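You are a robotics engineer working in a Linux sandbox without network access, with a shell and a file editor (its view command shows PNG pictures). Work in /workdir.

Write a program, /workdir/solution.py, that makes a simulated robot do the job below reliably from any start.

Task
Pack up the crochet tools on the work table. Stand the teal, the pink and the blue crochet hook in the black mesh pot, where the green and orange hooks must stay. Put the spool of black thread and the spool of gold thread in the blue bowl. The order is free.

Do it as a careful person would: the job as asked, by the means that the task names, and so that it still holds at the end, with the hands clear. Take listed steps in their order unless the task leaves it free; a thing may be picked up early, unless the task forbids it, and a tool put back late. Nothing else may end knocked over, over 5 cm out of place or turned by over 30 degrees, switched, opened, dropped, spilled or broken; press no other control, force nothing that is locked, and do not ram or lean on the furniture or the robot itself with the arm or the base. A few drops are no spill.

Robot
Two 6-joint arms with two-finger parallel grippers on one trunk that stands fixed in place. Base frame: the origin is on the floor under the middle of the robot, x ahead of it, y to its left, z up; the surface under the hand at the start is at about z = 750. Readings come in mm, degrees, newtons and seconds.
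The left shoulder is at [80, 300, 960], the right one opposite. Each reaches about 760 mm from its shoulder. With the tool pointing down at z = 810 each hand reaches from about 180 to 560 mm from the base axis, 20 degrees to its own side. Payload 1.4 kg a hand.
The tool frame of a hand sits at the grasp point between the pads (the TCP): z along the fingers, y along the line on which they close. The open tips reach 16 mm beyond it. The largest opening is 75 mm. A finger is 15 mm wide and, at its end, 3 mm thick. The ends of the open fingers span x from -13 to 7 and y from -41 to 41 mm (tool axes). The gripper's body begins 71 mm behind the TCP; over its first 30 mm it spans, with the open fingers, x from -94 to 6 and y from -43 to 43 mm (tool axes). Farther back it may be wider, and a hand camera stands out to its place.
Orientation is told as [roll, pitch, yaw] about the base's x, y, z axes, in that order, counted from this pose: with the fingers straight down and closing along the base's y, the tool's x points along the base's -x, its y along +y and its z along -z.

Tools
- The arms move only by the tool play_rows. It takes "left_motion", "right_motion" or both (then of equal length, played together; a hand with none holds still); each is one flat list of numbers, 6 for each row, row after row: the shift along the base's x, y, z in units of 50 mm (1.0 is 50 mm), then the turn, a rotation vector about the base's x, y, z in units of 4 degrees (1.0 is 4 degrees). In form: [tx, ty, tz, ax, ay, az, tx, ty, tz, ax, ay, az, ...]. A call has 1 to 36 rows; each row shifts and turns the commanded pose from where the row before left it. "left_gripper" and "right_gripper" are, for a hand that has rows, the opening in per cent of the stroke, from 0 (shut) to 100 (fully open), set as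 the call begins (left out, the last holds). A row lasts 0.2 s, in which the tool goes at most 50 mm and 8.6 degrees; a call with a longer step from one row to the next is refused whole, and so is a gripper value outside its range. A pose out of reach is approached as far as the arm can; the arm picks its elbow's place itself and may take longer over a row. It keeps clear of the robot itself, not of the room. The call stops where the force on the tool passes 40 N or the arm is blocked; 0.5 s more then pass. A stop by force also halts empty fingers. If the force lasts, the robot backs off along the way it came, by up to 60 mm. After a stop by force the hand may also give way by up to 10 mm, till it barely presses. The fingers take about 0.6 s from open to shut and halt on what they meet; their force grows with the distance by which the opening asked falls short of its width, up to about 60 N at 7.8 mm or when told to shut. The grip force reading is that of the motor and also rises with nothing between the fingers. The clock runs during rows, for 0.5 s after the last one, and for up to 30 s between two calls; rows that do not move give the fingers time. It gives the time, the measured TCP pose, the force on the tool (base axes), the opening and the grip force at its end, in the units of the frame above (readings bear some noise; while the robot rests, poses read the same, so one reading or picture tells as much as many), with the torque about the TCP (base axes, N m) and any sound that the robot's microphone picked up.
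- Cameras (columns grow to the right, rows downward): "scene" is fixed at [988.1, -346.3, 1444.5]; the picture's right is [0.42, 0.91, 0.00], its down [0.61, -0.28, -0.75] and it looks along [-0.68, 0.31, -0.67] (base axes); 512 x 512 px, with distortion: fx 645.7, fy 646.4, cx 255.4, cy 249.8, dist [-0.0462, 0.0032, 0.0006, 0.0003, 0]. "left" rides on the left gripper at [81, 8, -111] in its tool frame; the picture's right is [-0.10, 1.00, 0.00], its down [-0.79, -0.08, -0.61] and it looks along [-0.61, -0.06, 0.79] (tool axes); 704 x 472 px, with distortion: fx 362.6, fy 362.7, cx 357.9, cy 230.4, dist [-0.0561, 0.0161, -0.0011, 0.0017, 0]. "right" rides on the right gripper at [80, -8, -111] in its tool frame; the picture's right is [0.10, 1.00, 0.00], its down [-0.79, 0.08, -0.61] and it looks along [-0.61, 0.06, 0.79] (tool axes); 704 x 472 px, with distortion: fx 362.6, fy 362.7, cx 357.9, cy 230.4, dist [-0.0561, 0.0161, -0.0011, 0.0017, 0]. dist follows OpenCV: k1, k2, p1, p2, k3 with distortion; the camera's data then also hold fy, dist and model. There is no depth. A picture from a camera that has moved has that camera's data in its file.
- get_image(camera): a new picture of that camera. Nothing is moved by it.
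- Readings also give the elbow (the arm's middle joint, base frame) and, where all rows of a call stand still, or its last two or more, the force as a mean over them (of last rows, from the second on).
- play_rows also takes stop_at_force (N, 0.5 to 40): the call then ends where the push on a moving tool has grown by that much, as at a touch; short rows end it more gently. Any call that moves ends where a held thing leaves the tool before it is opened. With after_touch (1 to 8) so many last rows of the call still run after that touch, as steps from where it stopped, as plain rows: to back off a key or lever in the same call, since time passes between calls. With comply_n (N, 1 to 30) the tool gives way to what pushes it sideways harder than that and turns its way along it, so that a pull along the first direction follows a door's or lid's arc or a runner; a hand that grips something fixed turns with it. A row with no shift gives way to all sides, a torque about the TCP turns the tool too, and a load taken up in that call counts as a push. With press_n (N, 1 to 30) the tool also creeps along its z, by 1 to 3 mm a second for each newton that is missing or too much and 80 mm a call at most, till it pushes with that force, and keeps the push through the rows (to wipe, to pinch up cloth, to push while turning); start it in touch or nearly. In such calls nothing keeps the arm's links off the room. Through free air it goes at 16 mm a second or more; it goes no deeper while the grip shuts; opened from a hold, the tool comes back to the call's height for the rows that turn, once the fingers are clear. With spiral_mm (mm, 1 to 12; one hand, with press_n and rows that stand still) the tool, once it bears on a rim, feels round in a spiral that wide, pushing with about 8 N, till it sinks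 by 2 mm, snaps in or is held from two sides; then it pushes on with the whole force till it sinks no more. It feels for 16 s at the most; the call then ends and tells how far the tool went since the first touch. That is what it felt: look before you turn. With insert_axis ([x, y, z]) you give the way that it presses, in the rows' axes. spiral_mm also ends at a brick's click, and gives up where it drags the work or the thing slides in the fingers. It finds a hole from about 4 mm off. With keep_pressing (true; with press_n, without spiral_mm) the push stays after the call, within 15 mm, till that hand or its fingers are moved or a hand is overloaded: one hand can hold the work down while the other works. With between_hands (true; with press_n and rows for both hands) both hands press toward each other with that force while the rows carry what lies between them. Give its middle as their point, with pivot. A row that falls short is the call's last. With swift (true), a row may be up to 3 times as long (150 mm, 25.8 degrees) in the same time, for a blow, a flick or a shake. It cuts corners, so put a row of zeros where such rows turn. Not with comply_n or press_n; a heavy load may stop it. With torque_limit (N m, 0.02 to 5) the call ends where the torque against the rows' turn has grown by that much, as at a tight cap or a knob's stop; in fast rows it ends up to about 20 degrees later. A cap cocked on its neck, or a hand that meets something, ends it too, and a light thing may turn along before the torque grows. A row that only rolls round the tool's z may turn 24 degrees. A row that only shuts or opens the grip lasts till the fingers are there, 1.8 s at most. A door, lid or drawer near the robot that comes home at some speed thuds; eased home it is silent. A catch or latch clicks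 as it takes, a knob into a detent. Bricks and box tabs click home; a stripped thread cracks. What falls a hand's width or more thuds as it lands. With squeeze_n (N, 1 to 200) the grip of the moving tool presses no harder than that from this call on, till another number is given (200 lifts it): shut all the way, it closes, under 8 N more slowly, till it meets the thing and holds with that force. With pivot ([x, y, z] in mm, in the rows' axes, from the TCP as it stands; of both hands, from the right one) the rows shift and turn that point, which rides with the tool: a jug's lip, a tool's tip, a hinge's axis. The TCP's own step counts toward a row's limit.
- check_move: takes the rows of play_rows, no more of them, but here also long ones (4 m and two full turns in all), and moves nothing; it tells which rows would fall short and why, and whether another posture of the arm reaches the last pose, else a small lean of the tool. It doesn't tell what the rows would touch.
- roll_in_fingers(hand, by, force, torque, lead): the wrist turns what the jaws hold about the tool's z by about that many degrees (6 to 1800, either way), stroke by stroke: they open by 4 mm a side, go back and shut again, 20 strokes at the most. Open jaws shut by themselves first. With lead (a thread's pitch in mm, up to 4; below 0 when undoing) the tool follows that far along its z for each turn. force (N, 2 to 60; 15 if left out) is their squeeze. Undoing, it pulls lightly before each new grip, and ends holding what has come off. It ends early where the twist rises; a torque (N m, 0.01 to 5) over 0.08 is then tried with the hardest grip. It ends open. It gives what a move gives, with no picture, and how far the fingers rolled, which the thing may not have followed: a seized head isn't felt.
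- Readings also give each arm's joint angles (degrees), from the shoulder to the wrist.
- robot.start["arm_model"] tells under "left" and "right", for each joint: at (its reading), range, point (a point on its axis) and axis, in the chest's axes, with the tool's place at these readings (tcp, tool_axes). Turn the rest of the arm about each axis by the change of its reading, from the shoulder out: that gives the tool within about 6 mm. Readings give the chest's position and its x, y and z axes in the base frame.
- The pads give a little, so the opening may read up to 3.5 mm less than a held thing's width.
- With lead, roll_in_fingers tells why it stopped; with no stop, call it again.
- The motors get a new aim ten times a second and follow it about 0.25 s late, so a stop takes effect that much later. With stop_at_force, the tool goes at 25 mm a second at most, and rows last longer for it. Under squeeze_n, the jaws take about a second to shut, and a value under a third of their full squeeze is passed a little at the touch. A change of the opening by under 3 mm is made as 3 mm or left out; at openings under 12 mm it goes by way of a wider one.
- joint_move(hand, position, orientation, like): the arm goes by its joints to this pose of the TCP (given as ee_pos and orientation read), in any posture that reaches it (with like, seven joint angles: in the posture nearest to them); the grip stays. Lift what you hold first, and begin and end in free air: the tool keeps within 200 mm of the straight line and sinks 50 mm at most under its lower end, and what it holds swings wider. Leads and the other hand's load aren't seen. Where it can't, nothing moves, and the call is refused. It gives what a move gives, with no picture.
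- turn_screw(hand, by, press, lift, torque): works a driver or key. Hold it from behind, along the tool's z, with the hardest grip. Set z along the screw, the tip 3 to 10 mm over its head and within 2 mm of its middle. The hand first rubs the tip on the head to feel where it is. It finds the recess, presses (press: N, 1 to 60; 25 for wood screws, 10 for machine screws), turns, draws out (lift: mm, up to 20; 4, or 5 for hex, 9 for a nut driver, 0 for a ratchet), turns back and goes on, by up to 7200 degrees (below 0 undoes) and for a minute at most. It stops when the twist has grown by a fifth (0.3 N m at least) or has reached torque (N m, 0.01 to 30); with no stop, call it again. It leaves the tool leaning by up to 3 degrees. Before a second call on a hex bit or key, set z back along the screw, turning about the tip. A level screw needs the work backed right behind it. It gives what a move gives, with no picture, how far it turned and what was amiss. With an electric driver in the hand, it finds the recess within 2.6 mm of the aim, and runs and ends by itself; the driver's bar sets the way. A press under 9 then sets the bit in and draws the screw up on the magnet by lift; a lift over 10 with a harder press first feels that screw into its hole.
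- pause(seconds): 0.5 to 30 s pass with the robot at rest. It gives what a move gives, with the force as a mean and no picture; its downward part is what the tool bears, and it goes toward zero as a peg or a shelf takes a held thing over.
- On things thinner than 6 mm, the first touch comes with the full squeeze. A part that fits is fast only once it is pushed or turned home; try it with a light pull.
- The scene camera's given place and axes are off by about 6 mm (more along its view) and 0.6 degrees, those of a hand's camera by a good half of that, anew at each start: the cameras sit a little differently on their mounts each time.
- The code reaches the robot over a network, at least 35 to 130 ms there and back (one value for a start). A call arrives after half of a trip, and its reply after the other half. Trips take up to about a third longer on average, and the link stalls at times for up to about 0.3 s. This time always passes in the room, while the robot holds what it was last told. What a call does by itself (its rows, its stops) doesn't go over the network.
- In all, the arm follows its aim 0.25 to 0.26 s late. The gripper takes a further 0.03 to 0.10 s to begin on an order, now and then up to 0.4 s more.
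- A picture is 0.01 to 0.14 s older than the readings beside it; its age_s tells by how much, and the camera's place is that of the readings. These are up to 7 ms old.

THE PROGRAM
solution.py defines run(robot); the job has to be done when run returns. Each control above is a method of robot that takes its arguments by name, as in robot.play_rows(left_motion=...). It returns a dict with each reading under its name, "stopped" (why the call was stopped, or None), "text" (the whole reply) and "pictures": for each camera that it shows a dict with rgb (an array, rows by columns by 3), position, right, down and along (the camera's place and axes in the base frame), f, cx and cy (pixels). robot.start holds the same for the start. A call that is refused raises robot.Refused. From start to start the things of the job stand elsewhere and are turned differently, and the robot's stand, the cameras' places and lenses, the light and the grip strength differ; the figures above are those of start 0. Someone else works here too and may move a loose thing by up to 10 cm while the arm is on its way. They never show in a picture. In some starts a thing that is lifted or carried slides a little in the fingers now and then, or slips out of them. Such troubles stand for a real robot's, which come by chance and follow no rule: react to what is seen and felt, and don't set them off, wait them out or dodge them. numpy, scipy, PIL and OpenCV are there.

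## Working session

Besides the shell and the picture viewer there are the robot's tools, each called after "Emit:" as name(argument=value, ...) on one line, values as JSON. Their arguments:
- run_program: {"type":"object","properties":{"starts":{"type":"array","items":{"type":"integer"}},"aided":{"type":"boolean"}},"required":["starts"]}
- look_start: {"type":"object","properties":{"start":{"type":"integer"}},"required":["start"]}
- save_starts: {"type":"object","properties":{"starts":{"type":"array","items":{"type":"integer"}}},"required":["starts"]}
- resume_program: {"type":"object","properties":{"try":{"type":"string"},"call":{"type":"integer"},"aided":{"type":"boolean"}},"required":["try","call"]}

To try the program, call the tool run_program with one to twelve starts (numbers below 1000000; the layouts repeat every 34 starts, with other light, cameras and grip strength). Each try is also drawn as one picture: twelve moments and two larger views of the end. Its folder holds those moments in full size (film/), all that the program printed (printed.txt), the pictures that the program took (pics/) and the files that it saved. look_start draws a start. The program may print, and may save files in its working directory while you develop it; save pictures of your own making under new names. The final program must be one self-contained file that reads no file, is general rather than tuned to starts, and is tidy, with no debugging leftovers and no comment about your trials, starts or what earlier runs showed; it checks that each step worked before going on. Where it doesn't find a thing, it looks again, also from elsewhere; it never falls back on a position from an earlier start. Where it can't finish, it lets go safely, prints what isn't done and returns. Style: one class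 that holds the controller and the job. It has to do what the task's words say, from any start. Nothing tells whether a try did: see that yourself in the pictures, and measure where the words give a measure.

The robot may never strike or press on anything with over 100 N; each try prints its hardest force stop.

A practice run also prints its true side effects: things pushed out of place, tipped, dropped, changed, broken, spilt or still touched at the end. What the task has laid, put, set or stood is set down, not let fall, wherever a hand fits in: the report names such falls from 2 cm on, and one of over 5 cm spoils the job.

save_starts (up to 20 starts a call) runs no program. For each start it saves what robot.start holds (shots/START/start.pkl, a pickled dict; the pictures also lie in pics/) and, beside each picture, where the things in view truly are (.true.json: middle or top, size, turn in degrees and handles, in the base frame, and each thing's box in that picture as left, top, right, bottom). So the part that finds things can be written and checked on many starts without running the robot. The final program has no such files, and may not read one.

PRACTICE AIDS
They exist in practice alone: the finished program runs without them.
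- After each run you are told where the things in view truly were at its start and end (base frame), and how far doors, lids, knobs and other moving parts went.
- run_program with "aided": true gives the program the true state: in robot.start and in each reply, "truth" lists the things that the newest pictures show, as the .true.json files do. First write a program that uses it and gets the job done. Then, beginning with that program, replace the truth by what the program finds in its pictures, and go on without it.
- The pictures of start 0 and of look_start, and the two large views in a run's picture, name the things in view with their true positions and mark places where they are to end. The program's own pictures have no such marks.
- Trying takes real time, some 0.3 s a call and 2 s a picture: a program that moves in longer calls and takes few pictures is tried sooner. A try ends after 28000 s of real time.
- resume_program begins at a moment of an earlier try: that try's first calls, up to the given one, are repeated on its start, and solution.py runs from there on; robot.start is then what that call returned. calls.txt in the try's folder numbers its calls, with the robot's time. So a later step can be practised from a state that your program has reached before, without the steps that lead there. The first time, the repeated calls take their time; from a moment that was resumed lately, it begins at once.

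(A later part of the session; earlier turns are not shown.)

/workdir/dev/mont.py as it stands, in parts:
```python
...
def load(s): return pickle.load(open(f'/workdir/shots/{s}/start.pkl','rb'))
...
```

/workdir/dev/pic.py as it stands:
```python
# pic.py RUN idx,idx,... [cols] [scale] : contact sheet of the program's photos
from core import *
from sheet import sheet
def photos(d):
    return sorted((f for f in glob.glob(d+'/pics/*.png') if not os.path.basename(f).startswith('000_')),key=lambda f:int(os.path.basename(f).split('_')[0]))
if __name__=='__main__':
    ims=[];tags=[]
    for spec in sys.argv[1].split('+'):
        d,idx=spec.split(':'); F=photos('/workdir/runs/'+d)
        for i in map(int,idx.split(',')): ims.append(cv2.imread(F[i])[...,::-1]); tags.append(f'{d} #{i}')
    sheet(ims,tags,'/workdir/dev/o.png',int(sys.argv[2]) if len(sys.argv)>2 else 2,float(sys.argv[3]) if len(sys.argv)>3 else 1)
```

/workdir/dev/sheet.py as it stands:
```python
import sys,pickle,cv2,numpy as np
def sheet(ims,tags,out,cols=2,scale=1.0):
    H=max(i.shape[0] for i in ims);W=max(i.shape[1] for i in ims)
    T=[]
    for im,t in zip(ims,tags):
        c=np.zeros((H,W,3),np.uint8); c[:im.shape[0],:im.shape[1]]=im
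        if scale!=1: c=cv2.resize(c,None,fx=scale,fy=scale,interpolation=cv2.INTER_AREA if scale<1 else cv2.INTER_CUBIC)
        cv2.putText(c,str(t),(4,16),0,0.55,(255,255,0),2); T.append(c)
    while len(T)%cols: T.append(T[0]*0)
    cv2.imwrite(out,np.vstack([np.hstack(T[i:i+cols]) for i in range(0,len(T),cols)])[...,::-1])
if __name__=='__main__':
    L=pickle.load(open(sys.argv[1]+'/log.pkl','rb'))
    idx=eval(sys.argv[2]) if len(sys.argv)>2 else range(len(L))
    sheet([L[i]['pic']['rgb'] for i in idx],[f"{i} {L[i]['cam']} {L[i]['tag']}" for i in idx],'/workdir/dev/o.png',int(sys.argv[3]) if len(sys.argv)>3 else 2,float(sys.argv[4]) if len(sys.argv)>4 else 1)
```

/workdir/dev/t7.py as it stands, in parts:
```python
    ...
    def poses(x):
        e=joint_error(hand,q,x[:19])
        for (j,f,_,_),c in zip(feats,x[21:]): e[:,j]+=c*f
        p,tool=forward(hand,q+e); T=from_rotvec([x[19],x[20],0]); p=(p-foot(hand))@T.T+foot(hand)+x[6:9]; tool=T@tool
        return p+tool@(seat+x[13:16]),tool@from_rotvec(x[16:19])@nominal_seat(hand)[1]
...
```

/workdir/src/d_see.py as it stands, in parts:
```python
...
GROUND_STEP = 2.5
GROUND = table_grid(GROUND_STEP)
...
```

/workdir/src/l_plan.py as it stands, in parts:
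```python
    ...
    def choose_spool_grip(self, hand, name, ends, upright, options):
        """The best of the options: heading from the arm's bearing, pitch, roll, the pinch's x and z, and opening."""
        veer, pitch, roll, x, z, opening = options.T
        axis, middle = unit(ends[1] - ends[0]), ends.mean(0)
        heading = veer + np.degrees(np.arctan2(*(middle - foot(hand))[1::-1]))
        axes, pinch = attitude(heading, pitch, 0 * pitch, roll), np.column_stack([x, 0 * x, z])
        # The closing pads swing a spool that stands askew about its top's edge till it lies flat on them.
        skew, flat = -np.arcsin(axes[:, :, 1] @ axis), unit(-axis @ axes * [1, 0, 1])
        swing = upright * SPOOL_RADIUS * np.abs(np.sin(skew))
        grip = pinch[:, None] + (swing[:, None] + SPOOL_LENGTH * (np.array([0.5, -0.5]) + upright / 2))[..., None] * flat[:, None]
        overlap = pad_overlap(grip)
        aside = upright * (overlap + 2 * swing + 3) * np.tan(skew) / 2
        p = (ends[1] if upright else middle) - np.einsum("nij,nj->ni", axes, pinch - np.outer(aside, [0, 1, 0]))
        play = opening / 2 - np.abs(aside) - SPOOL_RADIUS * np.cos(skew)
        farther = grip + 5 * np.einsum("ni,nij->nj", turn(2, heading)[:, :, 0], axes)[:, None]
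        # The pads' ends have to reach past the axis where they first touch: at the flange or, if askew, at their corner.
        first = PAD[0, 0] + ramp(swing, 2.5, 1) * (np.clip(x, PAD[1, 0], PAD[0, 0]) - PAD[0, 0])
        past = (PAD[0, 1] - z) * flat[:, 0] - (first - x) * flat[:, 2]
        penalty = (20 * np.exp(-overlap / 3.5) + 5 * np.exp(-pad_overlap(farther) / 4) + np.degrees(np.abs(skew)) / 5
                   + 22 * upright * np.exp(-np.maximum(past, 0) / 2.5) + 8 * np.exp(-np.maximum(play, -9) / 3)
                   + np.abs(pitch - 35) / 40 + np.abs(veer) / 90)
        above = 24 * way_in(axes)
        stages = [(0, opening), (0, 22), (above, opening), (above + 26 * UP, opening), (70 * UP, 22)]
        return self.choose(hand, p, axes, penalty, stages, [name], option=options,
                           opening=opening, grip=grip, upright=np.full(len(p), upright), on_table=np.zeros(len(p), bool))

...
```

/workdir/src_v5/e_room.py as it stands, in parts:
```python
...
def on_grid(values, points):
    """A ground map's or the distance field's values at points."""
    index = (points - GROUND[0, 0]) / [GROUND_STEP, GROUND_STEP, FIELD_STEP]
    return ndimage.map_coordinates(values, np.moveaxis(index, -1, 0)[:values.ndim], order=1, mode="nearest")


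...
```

Emit:
run_program(starts=[300,301,302,303,304,305])

```text
start 300: the program ran to its end; ended at 694 s after 298 calls; force stops 0; side effects: none; picture: runs/042_start300/film.png
truly, at the start (base frame, mm): crochet hook middle [520.0, 174.0, 752.0], turned 90.0 degrees; hook pot middle [620.0, -170.0, 799.0], turned 0.0 degrees; crochet hook middle [439.0, 162.0, 752.0], turned 94.0 degrees; crochet hook middle [491.0, 143.0, 753.0], turned 103.0 degrees; thread spool middle [689.0, 158.0, 778.0], turned -54.0 degrees; sorting bowl middle [512.0, -21.0, 773.0], turned 175.0 degrees; thread spool middle [515.0, 274.0, 778.0], turned 4.0 degrees; crochet hook middle [611.0, -160.0, 817.0], turned 95.0 degrees; crochet hook middle [627.0, -159.0, 817.0], turned 96.0 degrees; wool needle middle [565.0, 90.0, 751.0], turned 158.0 degrees; fringed eye patch middle [696.0, 329.0, 752.0], its own corners [[581.0, 276.0, 752.0], [778.0, 224.0, 752.0], [815.0, 366.0, 752.0], [623.0, 441.0, 752.0]], 100% lying open; yarn end middle [692.0, -162.0, 751.0]; yarn skein middle [653.0, 59.0, 770.0]; banded yarn skein middle [662.0, -45.0, 774.0]; part-used yarn skein middle [736.0, -78.0, 769.0]
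truly, at the end (base frame, mm): crochet hook middle [627.0, -185.0, 817.0], turned 64.0 degrees; hook pot middle [620.0, -170.0, 799.0], turned 0.0 degrees; crochet hook middle [609.0, -188.0, 823.0], turned 99.0 degrees; crochet hook middle [631.0, -177.0, 818.0], turned 105.0 degrees; thread spool middle [497.0, -12.0, 782.0], turned -76.0 degrees; sorting bowl middle [512.0, -21.0, 773.0], turned 175.0 degrees; thread spool middle [526.0, -29.0, 782.0], turned -29.0 degrees; crochet hook middle [611.0, -160.0, 817.0], turned 95.0 degrees; crochet hook middle [622.0, -159.0, 816.0], turned 98.0 degrees; wool needle middle [565.0, 90.0, 751.0], turned 158.0 degrees; fringed eye patch middle [696.0, 329.0, 752.0], its own corners [[581.0, 276.0, 752.0], [778.0, 224.0, 752.0], [815.0, 366.0, 752.0], [623.0, 441.0, 752.0]], 100% lying open
Looking again, because the right arm's move was cut short (out of reach).
All is packed.

start 301: the program ran to its end; ended at 816 s after 353 calls; force stops 0; side effects: none; picture: runs/042_start301/film.png
truly, at the start (base frame, mm): crochet hook middle [520.0, 74.0, 752.0], turned 90.0 degrees; hook pot middle [620.0, -270.0, 799.0], turned 0.0 degrees; crochet hook middle [468.0, -84.0, 752.0], turned -173.0 degrees; crochet hook middle [409.0, -217.0, 753.0], turned -98.0 degrees; thread spool middle [719.0, -31.0, 778.0], turned 69.0 degrees; sorting bowl middle [505.0, -189.0, 773.0], turned 85.0 degrees; thread spool middle [537.0, 160.0, 778.0], turned -70.0 degrees; crochet hook middle [611.0, -260.0, 817.0], turned 95.0 degrees; crochet hook middle [627.0, -259.0, 817.0], turned 96.0 degrees; yarn end middle [692.0, -262.0, 751.0]; banded yarn skein middle [662.0, -145.0, 774.0]; fringed eye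 patch middle [696.0, 229.0, 752.0], its own corners [[581.0, 176.0, 752.0], [778.0, 124.0, 752.0], [815.0, 266.0, 752.0], [623.0, 341.0, 752.0]], 100% lying open; wool needle middle [565.0, -10.0, 751.0], turned 158.0 degrees; part-used yarn skein middle [736.0, -178.0, 769.0]; yarn skein middle [653.0, -41.0, 770.0]; yarn tangle middle [760.0, -112.0, 762.0]
truly, at the end (base frame, mm): crochet hook middle [610.0, -259.0, 817.0], turned -98.0 degrees; hook pot middle [620.0, -270.0, 799.0], turned 0.0 degrees; crochet hook middle [603.0, -255.0, 820.0], turned 77.0 degrees; crochet hook middle [624.0, -286.0, 819.0], turned -126.0 degrees; thread spool middle [517.0, -193.0, 782.0], turned 74.0 degrees; sorting bowl middle [505.0, -189.0, 773.0], turned 85.0 degrees; thread spool middle [487.0, -192.0, 782.0], turned -118.0 degrees; crochet hook middle [617.0, -259.0, 816.0], turned 87.0 degrees; crochet hook middle [626.0, -259.0, 817.0], turned 93.0 degrees; yarn end middle [692.0, -262.0, 751.0]; banded yarn skein middle [662.0, -145.0, 774.0]; fringed eye patch middle [696.0, 229.0, 752.0], its own corners [[581.0, 176.0, 752.0], [778.0, 124.0, 752.0], [815.0, 266.0, 752.0], [623.0, 341.0, 752.0]], 100% lying open
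Looking again, because the right arm's move was cut short (stopped in row 10 (right hand): the held thing left the tool; the commanded pose is now the measured one).
Looking again, because the right arm's move was cut short (stopped in row 8 (right hand): the held thing left the tool; the commanded pose is now the measured one).
Looking again, because the right arm's move was cut short (stopped in row 5 (right hand): the held thing left the tool; the commanded pose is now the measured one).
All is packed.

start 302: the program ran to its end; ended at 499 s after 219 calls; force stops 0; side effects: none; picture: runs/042_start302/film.png
truly, at the start (base frame, mm): crochet hook middle [570.0, 124.0, 752.0], turned 90.0 degrees; hook pot middle [670.0, -220.0, 799.0], turned 0.0 degrees; crochet hook middle [469.0, 178.0, 752.0], turned 93.0 degrees; crochet hook middle [517.0, 115.0, 753.0], turned 84.0 degrees; thread spool middle [740.0, 86.0, 778.0], turned -180.0 degrees; sorting bowl middle [566.0, -55.0, 773.0], turned -177.0 degrees; thread spool middle [644.0, 73.0, 778.0], turned 142.0 degrees; crochet hook middle [661.0, -210.0, 817.0], turned 95.0 degrees; crochet hook middle [677.0, -209.0, 817.0], turned 96.0 degrees; wool needle middle [615.0, 40.0, 751.0], turned 158.0 degrees; fringed eye patch middle [746.0, 279.0, 752.0], its own corners [[631.0, 226.0, 752.0], [828.0, 174.0, 752.0], [865.0, 316.0, 752.0], [673.0, 391.0, 752.0]], 100% lying open; yarn end middle [742.0, -212.0, 751.0]; banded yarn skein middle [712.0, -95.0, 774.0]; yarn skein middle [703.0, 9.0, 770.0]; part-used yarn skein middle [786.0, -128.0, 769.0]
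truly, at the end (base frame, mm): crochet hook middle [677.0, -232.0, 816.0], turned 74.0 degrees; hook pot middle [670.0, -220.0, 799.0], turned 0.0 degrees; crochet hook middle [659.0, -231.0, 818.0], turned 99.0 degrees; crochet hook middle [651.0, -220.0, 819.0], turned 53.0 degrees; thread spool middle [575.0, -61.0, 782.0], turned 155.0 degrees; sorting bowl middle [566.0, -55.0, 773.0], turned -177.0 degrees; thread spool middle [551.0, -44.0, 782.0], turned 128.0 degrees; crochet hook middle [663.0, -210.0, 817.0], turned 94.0 degrees; crochet hook middle [673.0, -209.0, 816.0], turned 99.0 degrees
All is packed.

start 303: the program ran to its end; ended at 546 s after 228 calls; force stops 0; side effects: none; picture: runs/042_start303/film.png
truly, at the start (base frame, mm): crochet hook middle [570.0, 174.0, 752.0], turned 90.0 degrees; hook pot middle [670.0, -170.0, 799.0], turned 0.0 degrees; crochet hook middle [466.0, 164.0, 752.0], turned 88.0 degrees; crochet hook middle [548.0, 57.0, 753.0], turned -10.0 degrees; thread spool middle [773.0, 25.0, 778.0], turned -84.0 degrees; sorting bowl middle [560.0, -40.0, 773.0], turned 0.0 degrees; thread spool middle [769.0, 127.0, 778.0], turned 114.0 degrees; crochet hook middle [661.0, -160.0, 817.0], turned 95.0 degrees; crochet hook middle [677.0, -159.0, 817.0], turned 96.0 degrees; wool needle middle [615.0, 90.0, 751.0], turned 158.0 degrees; fringed eye patch middle [746.0, 329.0, 752.0], its own corners [[631.0, 276.0, 752.0], [828.0, 224.0, 752.0], [865.0, 366.0, 752.0], [673.0, 441.0, 752.0]], 100% lying open; yarn end middle [742.0, -162.0, 751.0]; yarn skein middle [703.0, 59.0, 770.0]; banded yarn skein middle [712.0, -45.0, 774.0]
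truly, at the end (base frame, mm): crochet hook middle [675.0, -182.0, 815.0], turned 71.0 degrees; hook pot middle [670.0, -170.0, 799.0], turned 0.0 degrees; crochet hook middle [658.0, -160.0, 818.0], turned -89.0 degrees; crochet hook middle [641.0, -166.0, 828.0], turned -12.0 degrees; thread spool middle [557.0, -57.0, 784.0], turned -83.0 degrees; sorting bowl middle [560.0, -40.0, 773.0], turned 0.0 degrees; thread spool middle [552.0, -23.0, 782.0], turned 63.0 degrees; crochet hook middle [664.0, -160.0, 817.0], turned 91.0 degrees; crochet hook middle [673.0, -159.0, 816.0], turned 98.0 degrees; wool needle middle [615.0, 90.0, 751.0], turned 158.0 degrees
All is packed.

start 304: the program ran to its end; ended at 492 s after 216 calls; force stops 0; side effects: none; picture: runs/042_start304/film.png
truly, at the start (base frame, mm): crochet hook middle [520.0, 124.0, 752.0], turned 90.0 degrees; hook pot middle [620.0, -220.0, 799.0], turned 0.0 degrees; crochet hook middle [412.0, -92.0, 752.0], turned -98.0 degrees; crochet hook middle [480.0, 95.0, 753.0], turned 90.0 degrees; thread spool middle [706.0, 86.0, 778.0], turned -90.0 degrees; sorting bowl middle [525.0, -69.0, 773.0], turned -43.0 degrees; thread spool middle [593.0, 138.0, 778.0], turned 94.0 degrees; crochet hook middle [611.0, -210.0, 817.0], turned 95.0 degrees; crochet hook middle [627.0, -209.0, 817.0], turned 96.0 degrees; fringed eye patch middle [696.0, 279.0, 752.0], its own corners [[581.0, 226.0, 752.0], [778.0, 174.0, 752.0], [815.0, 316.0, 752.0], [623.0, 391.0, 752.0]], 100% lying open; yarn end middle [692.0, -212.0, 751.0]; wool needle middle [565.0, 40.0, 751.0], turned 158.0 degrees; banded yarn skein middle [662.0, -95.0, 774.0]; part-used yarn skein middle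 [736.0, -128.0, 769.0]; yarn skein middle [653.0, 9.0, 770.0]; yarn tangle middle [760.0, -62.0, 762.0]
truly, at the end (base frame, mm): crochet hook middle [627.0, -232.0, 816.0], turned 74.0 degrees; hook pot middle [620.0, -220.0, 799.0], turned 0.0 degrees; crochet hook middle [613.0, -231.0, 819.0], turned 109.0 degrees; crochet hook middle [607.0, -240.0, 823.0], turned 116.0 degrees; thread spool middle [513.0, -59.0, 782.0], turned -123.0 degrees; sorting bowl middle [525.0, -69.0, 773.0], turned -43.0 degrees; thread spool middle [542.0, -78.0, 782.0], turned 73.0 degrees; crochet hook middle [615.0, -210.0, 817.0], turned 93.0 degrees; crochet hook middle [623.0, -209.0, 816.0], turned 98.0 degrees; fringed eye patch middle [696.0, 279.0, 752.0], its own corners [[581.0, 226.0, 752.0], [778.0, 174.0, 752.0], [815.0, 316.0, 752.0], [623.0, 391.0, 752.0]], 100% lying open; wool needle middle [565.0, 40.0, 751.0], turned 158.0 degrees
All is packed.

start 305: the program ran to its end; ended at 727 s after 307 calls; force stops 0; side effects: none; picture: runs/042_start305/film.png
truly, at the start (base frame, mm): crochet hook middle [570.0, 124.0, 752.0], turned 90.0 degrees; hook pot middle [670.0, -220.0, 799.0], turned 0.0 degrees; crochet hook middle [480.0, 102.0, 752.0], turned 99.0 degrees; crochet hook middle [554.0, 139.0, 753.0], turned 86.0 degrees; thread spool middle [709.0, 103.0, 778.0], turned 75.0 degrees; sorting bowl middle [572.0, -51.0, 773.0], turned -86.0 degrees; thread spool middle [625.0, 73.0, 778.0], turned 24.0 degrees; crochet hook middle [661.0, -210.0, 817.0], turned 95.0 degrees; crochet hook middle [677.0, -209.0, 817.0], turned 96.0 degrees; wool needle middle [615.0, 40.0, 751.0], turned 158.0 degrees; fringed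 eye patch middle [746.0, 279.0, 752.0], its own corners [[631.0, 226.0, 752.0], [828.0, 174.0, 752.0], [865.0, 316.0, 752.0], [673.0, 391.0, 752.0]], 100% lying open; yarn end middle [742.0, -212.0, 751.0]; banded yarn skein middle [712.0, -95.0, 774.0]; yarn skein middle [703.0, 9.0, 770.0]; part-used yarn skein middle [786.0, -128.0, 769.0]
truly, at the end (base frame, mm): crochet hook middle [683.0, -204.0, 818.0], turned -68.0 degrees; hook pot middle [670.0, -220.0, 799.0], turned 0.0 degrees; crochet hook middle [656.0, -228.0, 818.0], turned 80.0 degrees; crochet hook middle [679.0, -231.0, 818.0], turned -92.0 degrees; thread spool middle [581.0, -53.0, 782.0], turned 78.0 degrees; sorting bowl middle [572.0, -51.0, 773.0], turned -86.0 degrees; thread spool middle [562.0, -46.0, 782.0], turned 31.0 degrees; crochet hook middle [663.0, -210.0, 817.0], turned 94.0 degrees; crochet hook middle [673.0, -209.0, 816.0], turned 100.0 degrees
Looking again, because the teal hook is not between the fingers.
Looking again, because the blue hook is not seen where it was.
All is packed.
```

View /workdir/runs/042_start303/film.png

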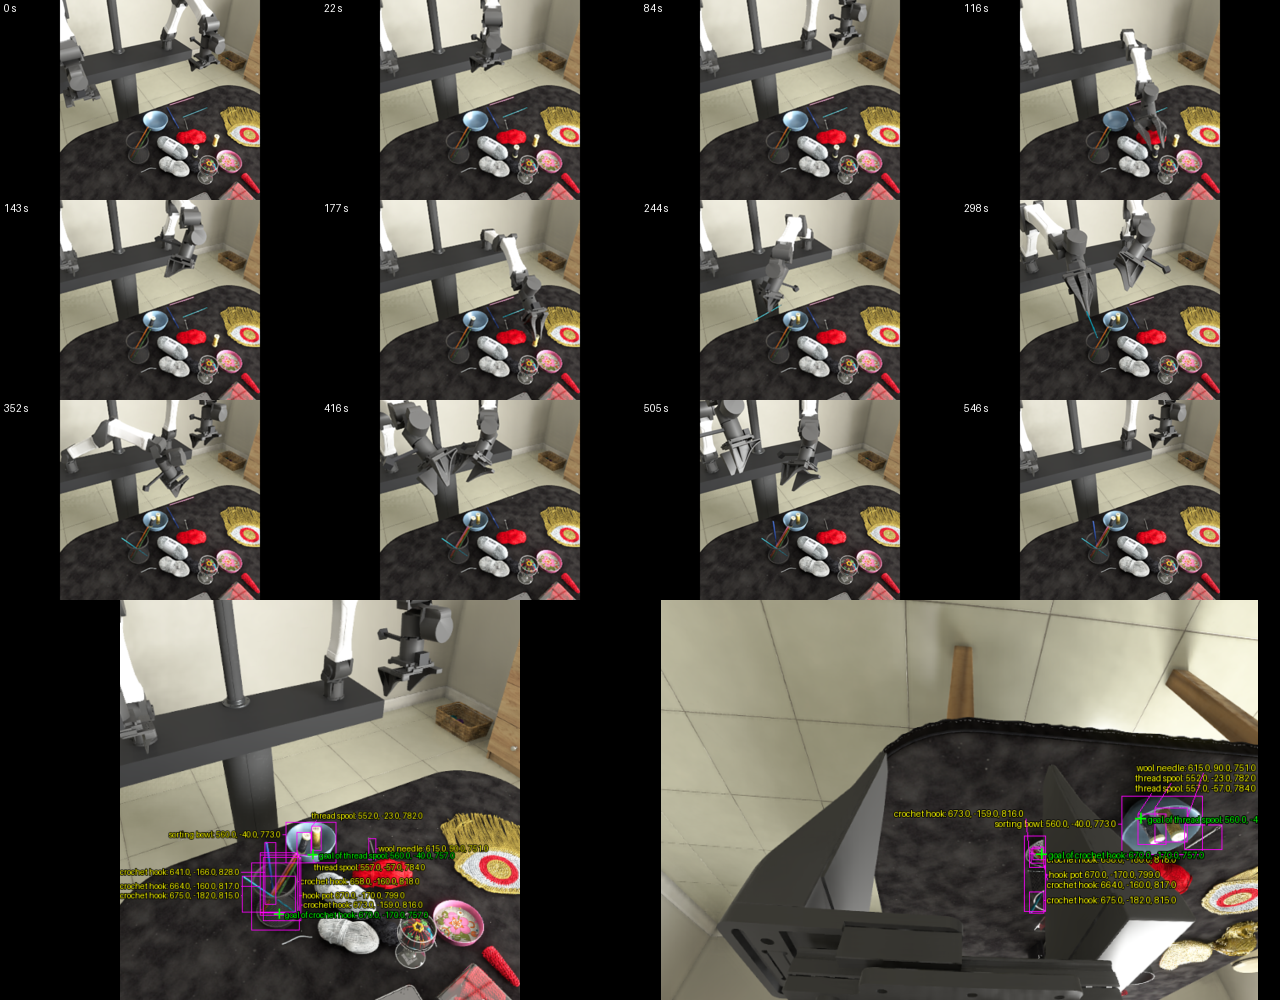

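```bash
cd /workdir/runs; ls 042_start300 | head; head -3 042_start300/calls.txt | cut -c1-300; grep -n -i 'reach' 042_start300/calls.txt | cut -c1-400; grep -n -i 'left the tool' 042_start301/calls.txt | cut -c1-200
```

```text
calls.txt
film
film.png
pics
printed.txt
solution.py
1 2.2 s play_rows
2 4.3 s play_rows
3 4.4 s get_image
```

```bash
cd /workdir/runs; for s in 300 301; do echo == $s; awk '{printf "%s", ($4=="play_rows")?".":($4=="get_image")?"o":"["$1" "$2"s J]"}' 042_start$s/calls.txt; echo; done; grep -h '!!!.*reach' 0[34]*/log.txt | cut -c1-200; ls 042_start300/pics/*.png | wc -l; ls 042_start300/pics | tr '\n' ' ' | sed 's/\.json//g' | cut -c1-200
```

```text
== 300
..o.o.o.o.o.o.o.o..o.o.o.o.o.o.o......o....o.....oo.....o...oo...o....o...oo.....o...oo..o................o...........oo...oo.......o.oo....o.............oo...oo...oo.....[172 382.8s J]..[175 392.1s J]o.o.o.o.o.o.o.o..o.o.o.o.o.o.o.....oo...oo....oo.......o.oo...o..................o...........oo...oo.......o.oo...oo.o.oo..
== 301
..o.o.o.o.o.o.o.o..o.o.o.o.o.o.o......o....o....oo.....o....o....o.......oo.....o....o....oo.....o...oo....o.........oo...oo.......o.oo...o..........oo...oo.......o.oo...o..........[182 399.5s J]..[185 406.0s J]o.o.o.o.o.o.o.o...o.o.o.o.o.o.o..o.........[229 513.4s J]..[232 519.8s J]o.o.o.o.o.o.o.o...o.o.o.o.o.o.o..o..........[277 629.8s J].[279 634.4s J]o.o.o.o.o.o.o.o...o.o.o.o.o.o.o..o..........oo...oo.......o.oo...oo.o.oo..
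!!! [136] play: the right arm's move was cut short (out of reach)
86
000_left 000_left.png 000_right 000_right.png 000_scene 000_scene.png 003_scene 003_scene.png 005_left 005_left.png 008_left 008_left.png 010_left 010_left.png 013_left 013_left.png 015_left 015_left.
```

```bash
cd /workdir/runs/042_start301; sed -n '168,186p;218,232p;265,279p;310,324p' calls.txt | awk '{printf "%s:%s:%s ", $1,$2,substr($4,1,4)}'; echo; cd ../../dev; python - <<'E'
from pic import *
F=photos('/workdir/runs/042_start301')
calls=[l.split() for l in open('/workdir/runs/042_start301/calls.txt')]
gi=[int(c[0]) for c in calls if c[3]=='get_image']
print([(i,g,os.path.basename(F[i])[-9:-4]) for i,g in enumerate(gi) if 160<g<330 and (gi[i+1]-g>5 or 'scene' in F[i])])
E
```

```text
168:369.7:play 169:372.9:play 170:378.4:play 171:378.4:get_ 172:382.2:play 173:384.1:play 174:385.9:play 175:387.1:play 176:388.8:play 177:390.2:play 178:393.3:play 179:395.7:play 180:397.2:play 181:398.8:play 182:399.5:join 183:401.1:play 184:405.2:play 185:406.0:join 186:406.1:get_ 218:493.5:play 219:493.5:get_ 220:497.1:play 221:499.0:play 222:500.8:play 223:502.6:play 224:503.9:play 225:506.9:play 226:509.3:play 227:510.8:play 228:512.6:play 229:513.4:join 230:514.9:play 231:519.1:play 232:519.8:join 265:607.2:play 266:607.3:get_ 267:611.0:play 268:613.0:play 269:614.7:play 270:616.5:play 271:617.9:play 272:621.0:play 273:623.6:play 274:626.0:play 275:627.5:play 276:629.1:play 277:629.8:join 278:633.6:play 279:634.4:join 310:683.7:get_ 311:687.4:play 312:721.2:play 313:721.2:get_ 314:724.8:play 315:726.7:play 316:728.5:play 317:730.3:play 318:731.6:play 319:734.6:play 320:737.3:play 321:742.2:play 322:743.4:play 323:748.9:play 324:749.0:get_ 
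[(46, 167, 'scene'), (47, 171, 'right'), (48, 186, 'scene'), (63, 219, 'right'), (64, 233, 'scene'), (79, 266, 'right'), (80, 280, 'scene'), (95, 313, 'right'), (97, 325, 'scene')]
```

```bash
cd /workdir/dev; python pic.py 042_start301:47,63,79,95,48,80 3 0.62
```

```text
(no output)
```

View /workdir/dev/o.png

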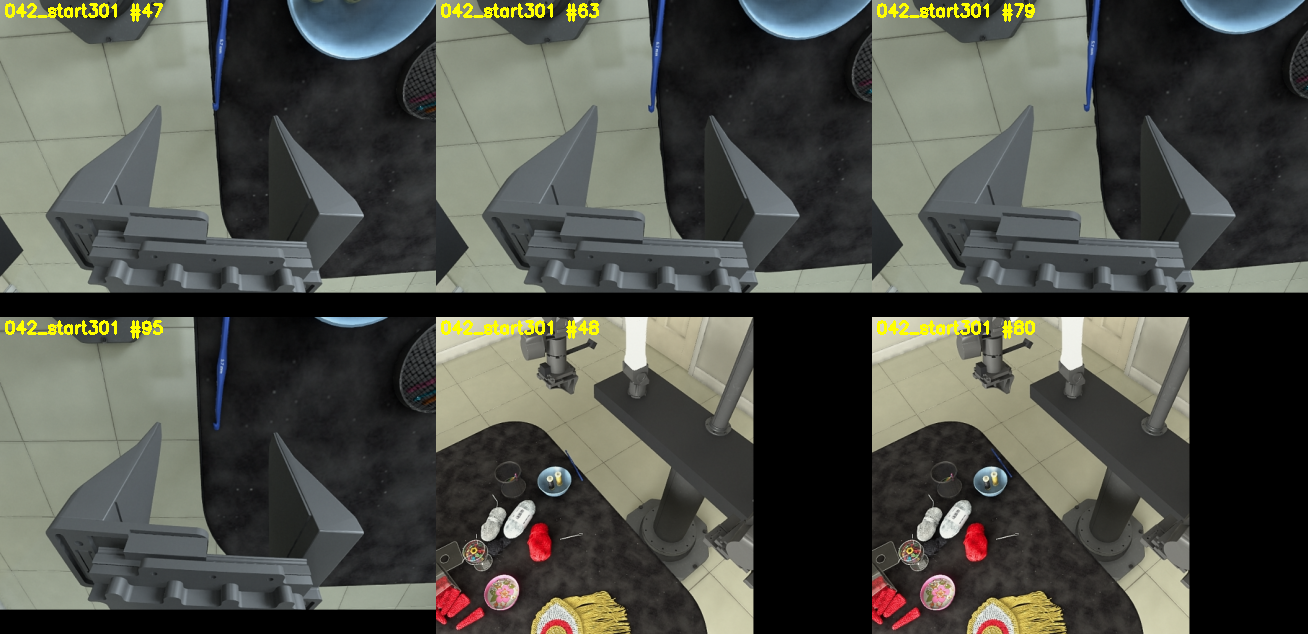

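```bash
cd /workdir; for d in runs/0[23]*_start* runs/040*; do [ -f $d/log.txt ] && grep -B14 -E '^!!!.*(hook is not between|left the tool)' $d/log.txt | grep -E 'grasp |set_opening [a-z]+ 0 |!!!' | cut -c1-150 | sed "s|^|${d#runs/} |"; done | sed -E 's/ +/ /g; s/opening=//; s/the commanded.*//' | tail -50
```

```text
031_start16 [93] grasp teal <right p[468.5,13.7,767.4] hd90 pit30 yt0 c17.5 13.00 style=[-1.,30.,0.]> False
031_start16 [99] set_opening right 0 7 -> at[469.2,14.7,765.3] err[0.8,1.1,3.] rot0.4 w2.4 g28 F[-3.4,-2.4,2.5]
031_start16 !!! [100] play: the right arm's move was cut short (stopped in row 8 (right hand): the held thing left the tool; 
031_start16 [191] grasp blue <right p[454.2,4.9,767.5] hd89 pit23 yt0 c2.7 19.00 style=[-1.,23.,0.]> False
031_start16 [201] set_opening right 0 7 -> at[456.5,7.,765.5] err[2.4,2.2,9.1] rot0.7 w4.5 g28 F[3.,2.2,3.7]
031_start16 !!! [202] play: the right arm's move was cut short (stopped in row 8 (right hand): the held thing left the tool; 
031_start20 [66] grasp gold <left p[738.,128.5,804.7] hd-11 pit68 yt0 c3.0 46.00>
031_start20 !!! [73] play: the left arm's move was cut short (stopped in row 1 (left hand): the held thing left the tool; 
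031_start25 [176] grasp blue <right p[403.9,10.5,767.5] hd88 pit23 yt0 c1.0 28.00 style=[-1.,23.,0.]> False
031_start25 [182] set_opening right 0 7 -> at[405.2,12.2,767.2] err[1.4,1.8,4.8] rot0.4 w4.4 g23 F[-2.5,-1.3,4.2]
031_start25 !!! [184] play: the right arm's move was cut short (stopped in row 6 (right hand): the held thing left the tool; 
031_start7 [142] grasp pink <right p[469.1,-227.8,766.7] hd80 pit12 yt0 c1.4 28.00 style=[1.,12.,0.]> False
031_start7 [148] set_opening right 0 7 -> at[469.2,-229.1,766.7] err[0.2,-1.3,5.] rot0.8 w3.5 g23 F[-2.5,-0.3,4.4]
031_start7 !!! [149] play: the right arm's move was cut short (stopped in row 9 (right hand): the held thing left the tool; 
031_start7 [227] grasp blue <left p[525.,126.7,767.4] hd-85 pit30 yt0 c1.0 28.00 style=[-1.,30.,0.]> True
031_start7 [235] set_opening left 0 7 -> at[525.3,125.8,764.9] err[0.4,-0.9,5.6] rot0.5 w0.0 g1 F[-2.9,0.7,3.7]
031_start7 !!! [235] check_grip: the blue hook is not between the fingers
032_start3 [89] grasp teal <right p[473.6,15.5,767.5] hd90 pit23 yt0 c1.5 28.00 style=[-1.,23.,0.]> False
032_start3 [95] set_opening right 0 7 -> at[475.6,17.3,766.5] err[2.,1.8,4.1] rot0.4 w2.5 g27 F[-1.7,-1.7,4.6]
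032_start3 !!! [96] play: the right arm's move was cut short (stopped in row 8 (right hand): the held thing left the tool; 
032_start3 [136] grasp teal <right p[472.7,11.1,767.5] hd91 pit23 yt0 c2.5 28.00 style=[-1.,23.,0.]> False
032_start3 [145] set_opening right 0 7 -> at[473.1,12.6,766.7] err[0.5,1.5,7.3] rot0.4 w2.5 g27 F[-5.4,-3.2,2.9]
032_start3 !!! [146] play: the right arm's move was cut short (stopped in row 11 (right hand): the held thing left the tool; 
032_start9 [202] grasp pink <right p[418.3,-193.1,766.7] hd86 pit12 yt0 c1.2 28.00 style=[1.,12.,0.]> False
032_start9 [208] set_opening right 0 7 -> at[419.8,-191.9,766.6] err[1.6,1.2,4.9] rot0.8 w3.4 g27 F[0.2,-0.8,6.3]
032_start9 !!! [209] play: the right arm's move was cut short (stopped in row 10 (right hand): the held thing left the tool; 
032_start9 [249] grasp pink <right p[428.,-204.3,766.7] hd90 pit12 yt0 c1.1 28.00 style=[1.,12.,0.]> False
032_start9 [255] set_opening right 0 7 -> at[429.5,-203.6,766.7] err[1.6,0.7,5.1] rot0.7 w0.0 g19 F[-0.3,0.6,4.8]
032_start9 !!! [255] check_grip: the pink hook is not between the fingers
032_start9 [295] grasp pink <right p[424.6,5.1,766.] hd-90 pit0 yt0 c1.4 28.00 style=[1.,0.,0.]> False
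032_start9 [304] set_opening right 0 7 -> at[425.,6.1,764.8] err[0.5,1.1,6.8] rot0.4 w3.4 g27 F[0.9,0.3,2.1]
032_start9 !!! [305] play: the right arm's move was cut short (stopped in row 10 (right hand): the held thing left the tool; 
035_start42 [237] grasp blue <right p[478.4,161.7,766.9] hd78 pit38 yt0 c2.1 28.00 style=[-1.,38.,0.]> False
035_start42 [244] set_opening right 0 7 -> at[478.8,162.6,763.9] err[0.5,0.9,5.1] rot0.7 w4.3 g22 F[-5.8,-5.,3.3]
035_start42 !!! [245] play: the right arm's move was cut short (stopped in row 9 (right hand): the held thing left the tool; 
035_start59 [178] grasp blue <right p[403.8,10.6,767.5] hd89 pit23 yt0 c1.0 28.00 style=[-1.,23.,0.]> False
035_start59 [184] set_opening right 0 7 -> at[404.6,12.8,766.7] err[0.9,2.2,4.3] rot0.6 w12.8 g22 F[2.2,0.6,2.5]
035_start59 !!! [185] check_grip: the blue hook is not between the fingers
037_start106 [133] grasp pink <right p[463.7,7.5,767.5] hd105 pit23 yt0 c3.5 13.00 style=[-1.,23.,0.]> False
037_start106 [139] set_opening right 0 7 -> at[462.5,7.7,766.1] err[-1.2,0.2,3.7] rot0.3 w3.2 g29 F[0.,-1.7,3.8]
037_start106 !!! [140] play: the right arm's move was cut short (stopped in row 10 (right hand): the held thing left the tool; 
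037_start113 [141] grasp pink <right p[450.5,27.6,767.5] hd103 pit23 yt0 c1.2 28.00 style=[-1.,23.,0.]> False
037_start113 [147] set_opening right 0 7 -> at[450.6,28.5,766.9] err[0.1,0.9,4.5] rot0.2 w3.1 g28 F[-5.9,-3.8,2.4]
037_start113 !!! [148] play: the right arm's move was cut short (stopped in row 7 (right hand): the held thing left the tool; 
039_start121 [173] grasp blue <left p[486.6,278.3,767.4] hd-80 pit30 yt0 c1.0 28.00 style=[-1.,30.,0.]> True
039_start121 [179] set_opening left 0 7 -> at[487.9,278.4,765.8] err[1.4,0.1,3.5] rot0.4 w0.0 g42 F[-0.3,-0.4,2.4]
039_start121 !!! [179] check_grip: the blue hook is not between the fingers
040_start131 [94] grasp teal <right p[527.3,7.7,767.4] hd89 pit30 yt0 c3.7 28.00 style=[-1.,30.,0.]> False
040_start131 [100] set_opening right 0 7 -> at[529.,7.2,766.9] err[1.7,-0.5,4.6] rot0.6 w0.0 g9 F[-5.9,-1.,2.6]
040_start131 !!! [100] check_grip: the teal hook is not between the fingers
```

```bash
cd /workdir/dev; cat > t49.py <<'E'
from core import *
# every hook grasp in the logs: distance of the pinch from the table's edge, and the outcome
import re
rows=[]
for d in sorted(glob.glob('/workdir/runs/0[234]*_start*')):
    if not os.path.exists(d+'/poses.pkl') or int(os.path.basename(d)[:3])<24: continue
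    tab=pickle.load(open(d+'/poses.pkl','rb'))[4]
    if tab is None or tab.shape!=GROUND.shape[:2]: continue
    E=GROUND_STEP*(ndimage.distance_transform_edt(tab)-ndimage.distance_transform_edt(~tab))
    L=open(d+'/log.txt').read().split('\n')
    for i,l in enumerate(L):
        g=re.search(r'\] grasp (teal|pink|blue) <(\w+) p\[([^\]]*)\]',l)
        if not g: continue
        p=np.array([float(x) for x in g[3].split(',')]); out='ok'; w=None
        for l2 in L[i+1:i+30]:
            k=re.search(r'set_opening \w+ 0 7 .* w([\d.]+) g(\d+)',l2)
            if k: w=float(k[1])
            if '!!!' in l2: out='between' if 'between' in l2 else 'left' if 'left the tool' in l2 else 'other'; break
            if 'photo' in l2 or 'release' in l2: break
        rows.append((float(on_grid(E,p[None])[0]),os.path.basename(d),g[1],g[2],w,out))
rows.sort()
print(len(rows))
for r in rows:
    if r[0]<32 or r[5]!='ok': print('%.0f'%r[0],*r[1:])
E
python t49.py
```

```text
250
-103 037_start113 blue right 4.8 ok
2 024_start29 blue right 4.6 ok
6 040_start131 blue right 4.5 ok
12 035_start59 blue right 12.2 ok
13 024_start29 pink right 3.2 ok
14 035_start59 blue right 12.8 between
14 031_start25 blue right 4.4 left
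15 038_start120 blue right 4.8 ok
16 024_start27 pink right 0.0 between
16 040_start129 pink right 3.2 ok
16 024_start27 pink right 3.5 left
17 040_start131 pink right 3.1 ok
21 032_start0 blue right 4.6 ok
21 037_start112 pink right 3.2 ok
22 039_start123 blue right 4.4 ok
23 024_start21 blue right 4.6 ok
23 038_start115 pink right 3.6 ok
24 039_start121 pink right 3.2 ok
25 035_start43 pink right 3.4 ok
26 025_start9 pink right 3.4 ok
26 032_start9 pink right 3.4 left
26 032_start31 pink right 3.2 ok
29 025_start32 pink right 3.4 ok
29 040_start132 pink right 3.1 ok
30 040_start134 pink right 3.4 ok
30 037_start104 teal right 2.6 ok
31 039_start126 teal right 2.6 ok
31 035_start39 teal right 2.6 ok
31 037_start109 pink right 3.5 ok
31 038_start116 pink right 0.8 ok
34 031_start7 pink right 3.5 left
36 032_start9 pink right 0.0 between
36 032_start9 pink right 3.4 left
44 025_start33 blue right 0.0 between
56 037_start113 pink right 3.1 left
71 037_start106 pink right 3.2 left
72 024_start28 blue right 4.5 left
82 031_start7 blue left 0.0 between
89 039_start121 blue left 0.0 between
90 025_start1 blue right 4.4 left
91 035_start42 blue right 4.3 left
113 025_start9 teal right 2.7 left
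114 031_start16 blue right 4.5 left
128 032_start3 teal right 2.5 left
128 031_start16 teal right 2.4 left
129 032_start3 teal right 2.5 left
130 040_start131 teal right 0.0 between
```

```bash
cd /workdir; cat > solution.py <<'E'
def run(robot):
    def show(tag, r):
        t = robot.get_image(camera='right')
        hooks = [(x['centre'], x.get('tilt')) for x in t.get('truth', []) if x['name'] == 'crochet hook' and x['centre'][0] < 480]
        print(tag, 'z', r['right_ee_pos'][2], 'w', r['right_gripper_width'], 'g', r['right_grip_force'], r.get('stopped'), hooks)
    show('start', robot.start)
    for k in range(8):
        show(k, robot.play_rows(right_motion=[0, 0, 0.12, 0, 0, 0] * 2))
E
```

```text
(no output)
```

Emit:
resume_program(try="042_start301", call=178, aided=true)

```text
start 301: the program ran to its end; ended at 402 s after 17 calls; force stops 0; side effects: none; picture: runs/043_start301/film.png
truly, at the start (base frame, mm): crochet hook middle [520.0, 74.0, 752.0], turned 90.0 degrees; hook pot middle [620.0, -270.0, 799.0], turned 0.0 degrees; crochet hook middle [468.0, -84.0, 752.0], turned -173.0 degrees; crochet hook middle [409.0, -217.0, 753.0], turned -98.0 degrees; thread spool middle [719.0, -31.0, 778.0], turned 69.0 degrees; sorting bowl middle [505.0, -189.0, 773.0], turned 85.0 degrees; thread spool middle [537.0, 160.0, 778.0], turned -70.0 degrees; crochet hook middle [611.0, -260.0, 817.0], turned 95.0 degrees; crochet hook middle [627.0, -259.0, 817.0], turned 96.0 degrees; yarn end middle [692.0, -262.0, 751.0]; banded yarn skein middle [662.0, -145.0, 774.0]; fringed eye patch middle [696.0, 229.0, 752.0], its own corners [[581.0, 176.0, 752.0], [778.0, 124.0, 752.0], [815.0, 266.0, 752.0], [623.0, 341.0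, 752.0]], 100% lying open; wool needle middle [565.0, -10.0, 751.0], turned 158.0 degrees; part-used yarn skein middle [736.0, -178.0, 769.0]; yarn skein middle [653.0, -41.0, 770.0]; yarn tangle middle [760.0, -112.0, 762.0]
truly, at the end (base frame, mm): crochet hook middle [610.0, -259.0, 817.0], turned -98.0 degrees; hook pot middle [620.0, -270.0, 799.0], turned 0.0 degrees; crochet hook middle [603.0, -255.0, 820.0], turned 77.0 degrees; crochet hook middle [402.0, -227.0, 753.0], turned -101.0 degrees; thread spool middle [517.0, -193.0, 782.0], turned 74.0 degrees; sorting bowl middle [505.0, -189.0, 773.0], turned 85.0 degrees; thread spool middle [487.0, -192.0, 782.0], turned -118.0 degrees; crochet hook middle [617.0, -259.0, 816.0], turned 87.0 degrees; banded yarn skein middle [662.0, -145.0, 774.0]; yarn end middle [692.0, -262.0, 751.0]; wool needle middle [565.0, -10.0, 751.0], turned 158.0 degrees; yarn skein middle [653.0, -41.0, 770.0]; part-used yarn skein middle [736.0, -178.0, 769.0]; yarn tangle middle [760.0, -112.0, 762.0]; fringed eye patch middle [696.0, 229.0, 752.0], its own corners [[581.0, 176.0, 752.0], [778.0, 124.0, 752.0], [815.0, 266.0, 752.0], [623.0, 341.0, 752.0]], 100% lying open
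start z 766.6 w 4.6 g 24.5 None [([410.0, -217.0, 753.0], 0)]
0 z 767.5 w 4.6 g 24.8 None [([407.0, -217.0, 753.0], 1)]
1 z 778.5 w 4.6 g 24.4 None [([404.0, -216.0, 764.0], 1)]
2 z 790.6 w 4.6 g 25.3 None [([405.0, -216.0, 776.0], 1)]
3 z 802.9 w 4.6 g 24.5 None [([405.0, -216.0, 788.0], 1)]
4 z 814.5 w 4.6 g 24.8 None [([405.0, -216.0, 800.0], 1)]
5 z 827.2 w 0.6 g 0.2 stopped in row 2 (right hand): the held thing left the tool; the commanded pose is now the measured one [([402.0, -227.0, 753.0], 0)]
6 z 833.0 w 0.6 g 0.1 None [([402.0, -227.0, 753.0], 0)]
7 z 845.1 w 0.6 g 0.1 None [([402.0, -227.0, 753.0], 0)]
```

```bash
cd /workdir; python dev/final.py >/dev/null; cmp solution.py final_v1.py && cmp solution.py runs/042_start300/solution.py && echo same
```

```text
same
```

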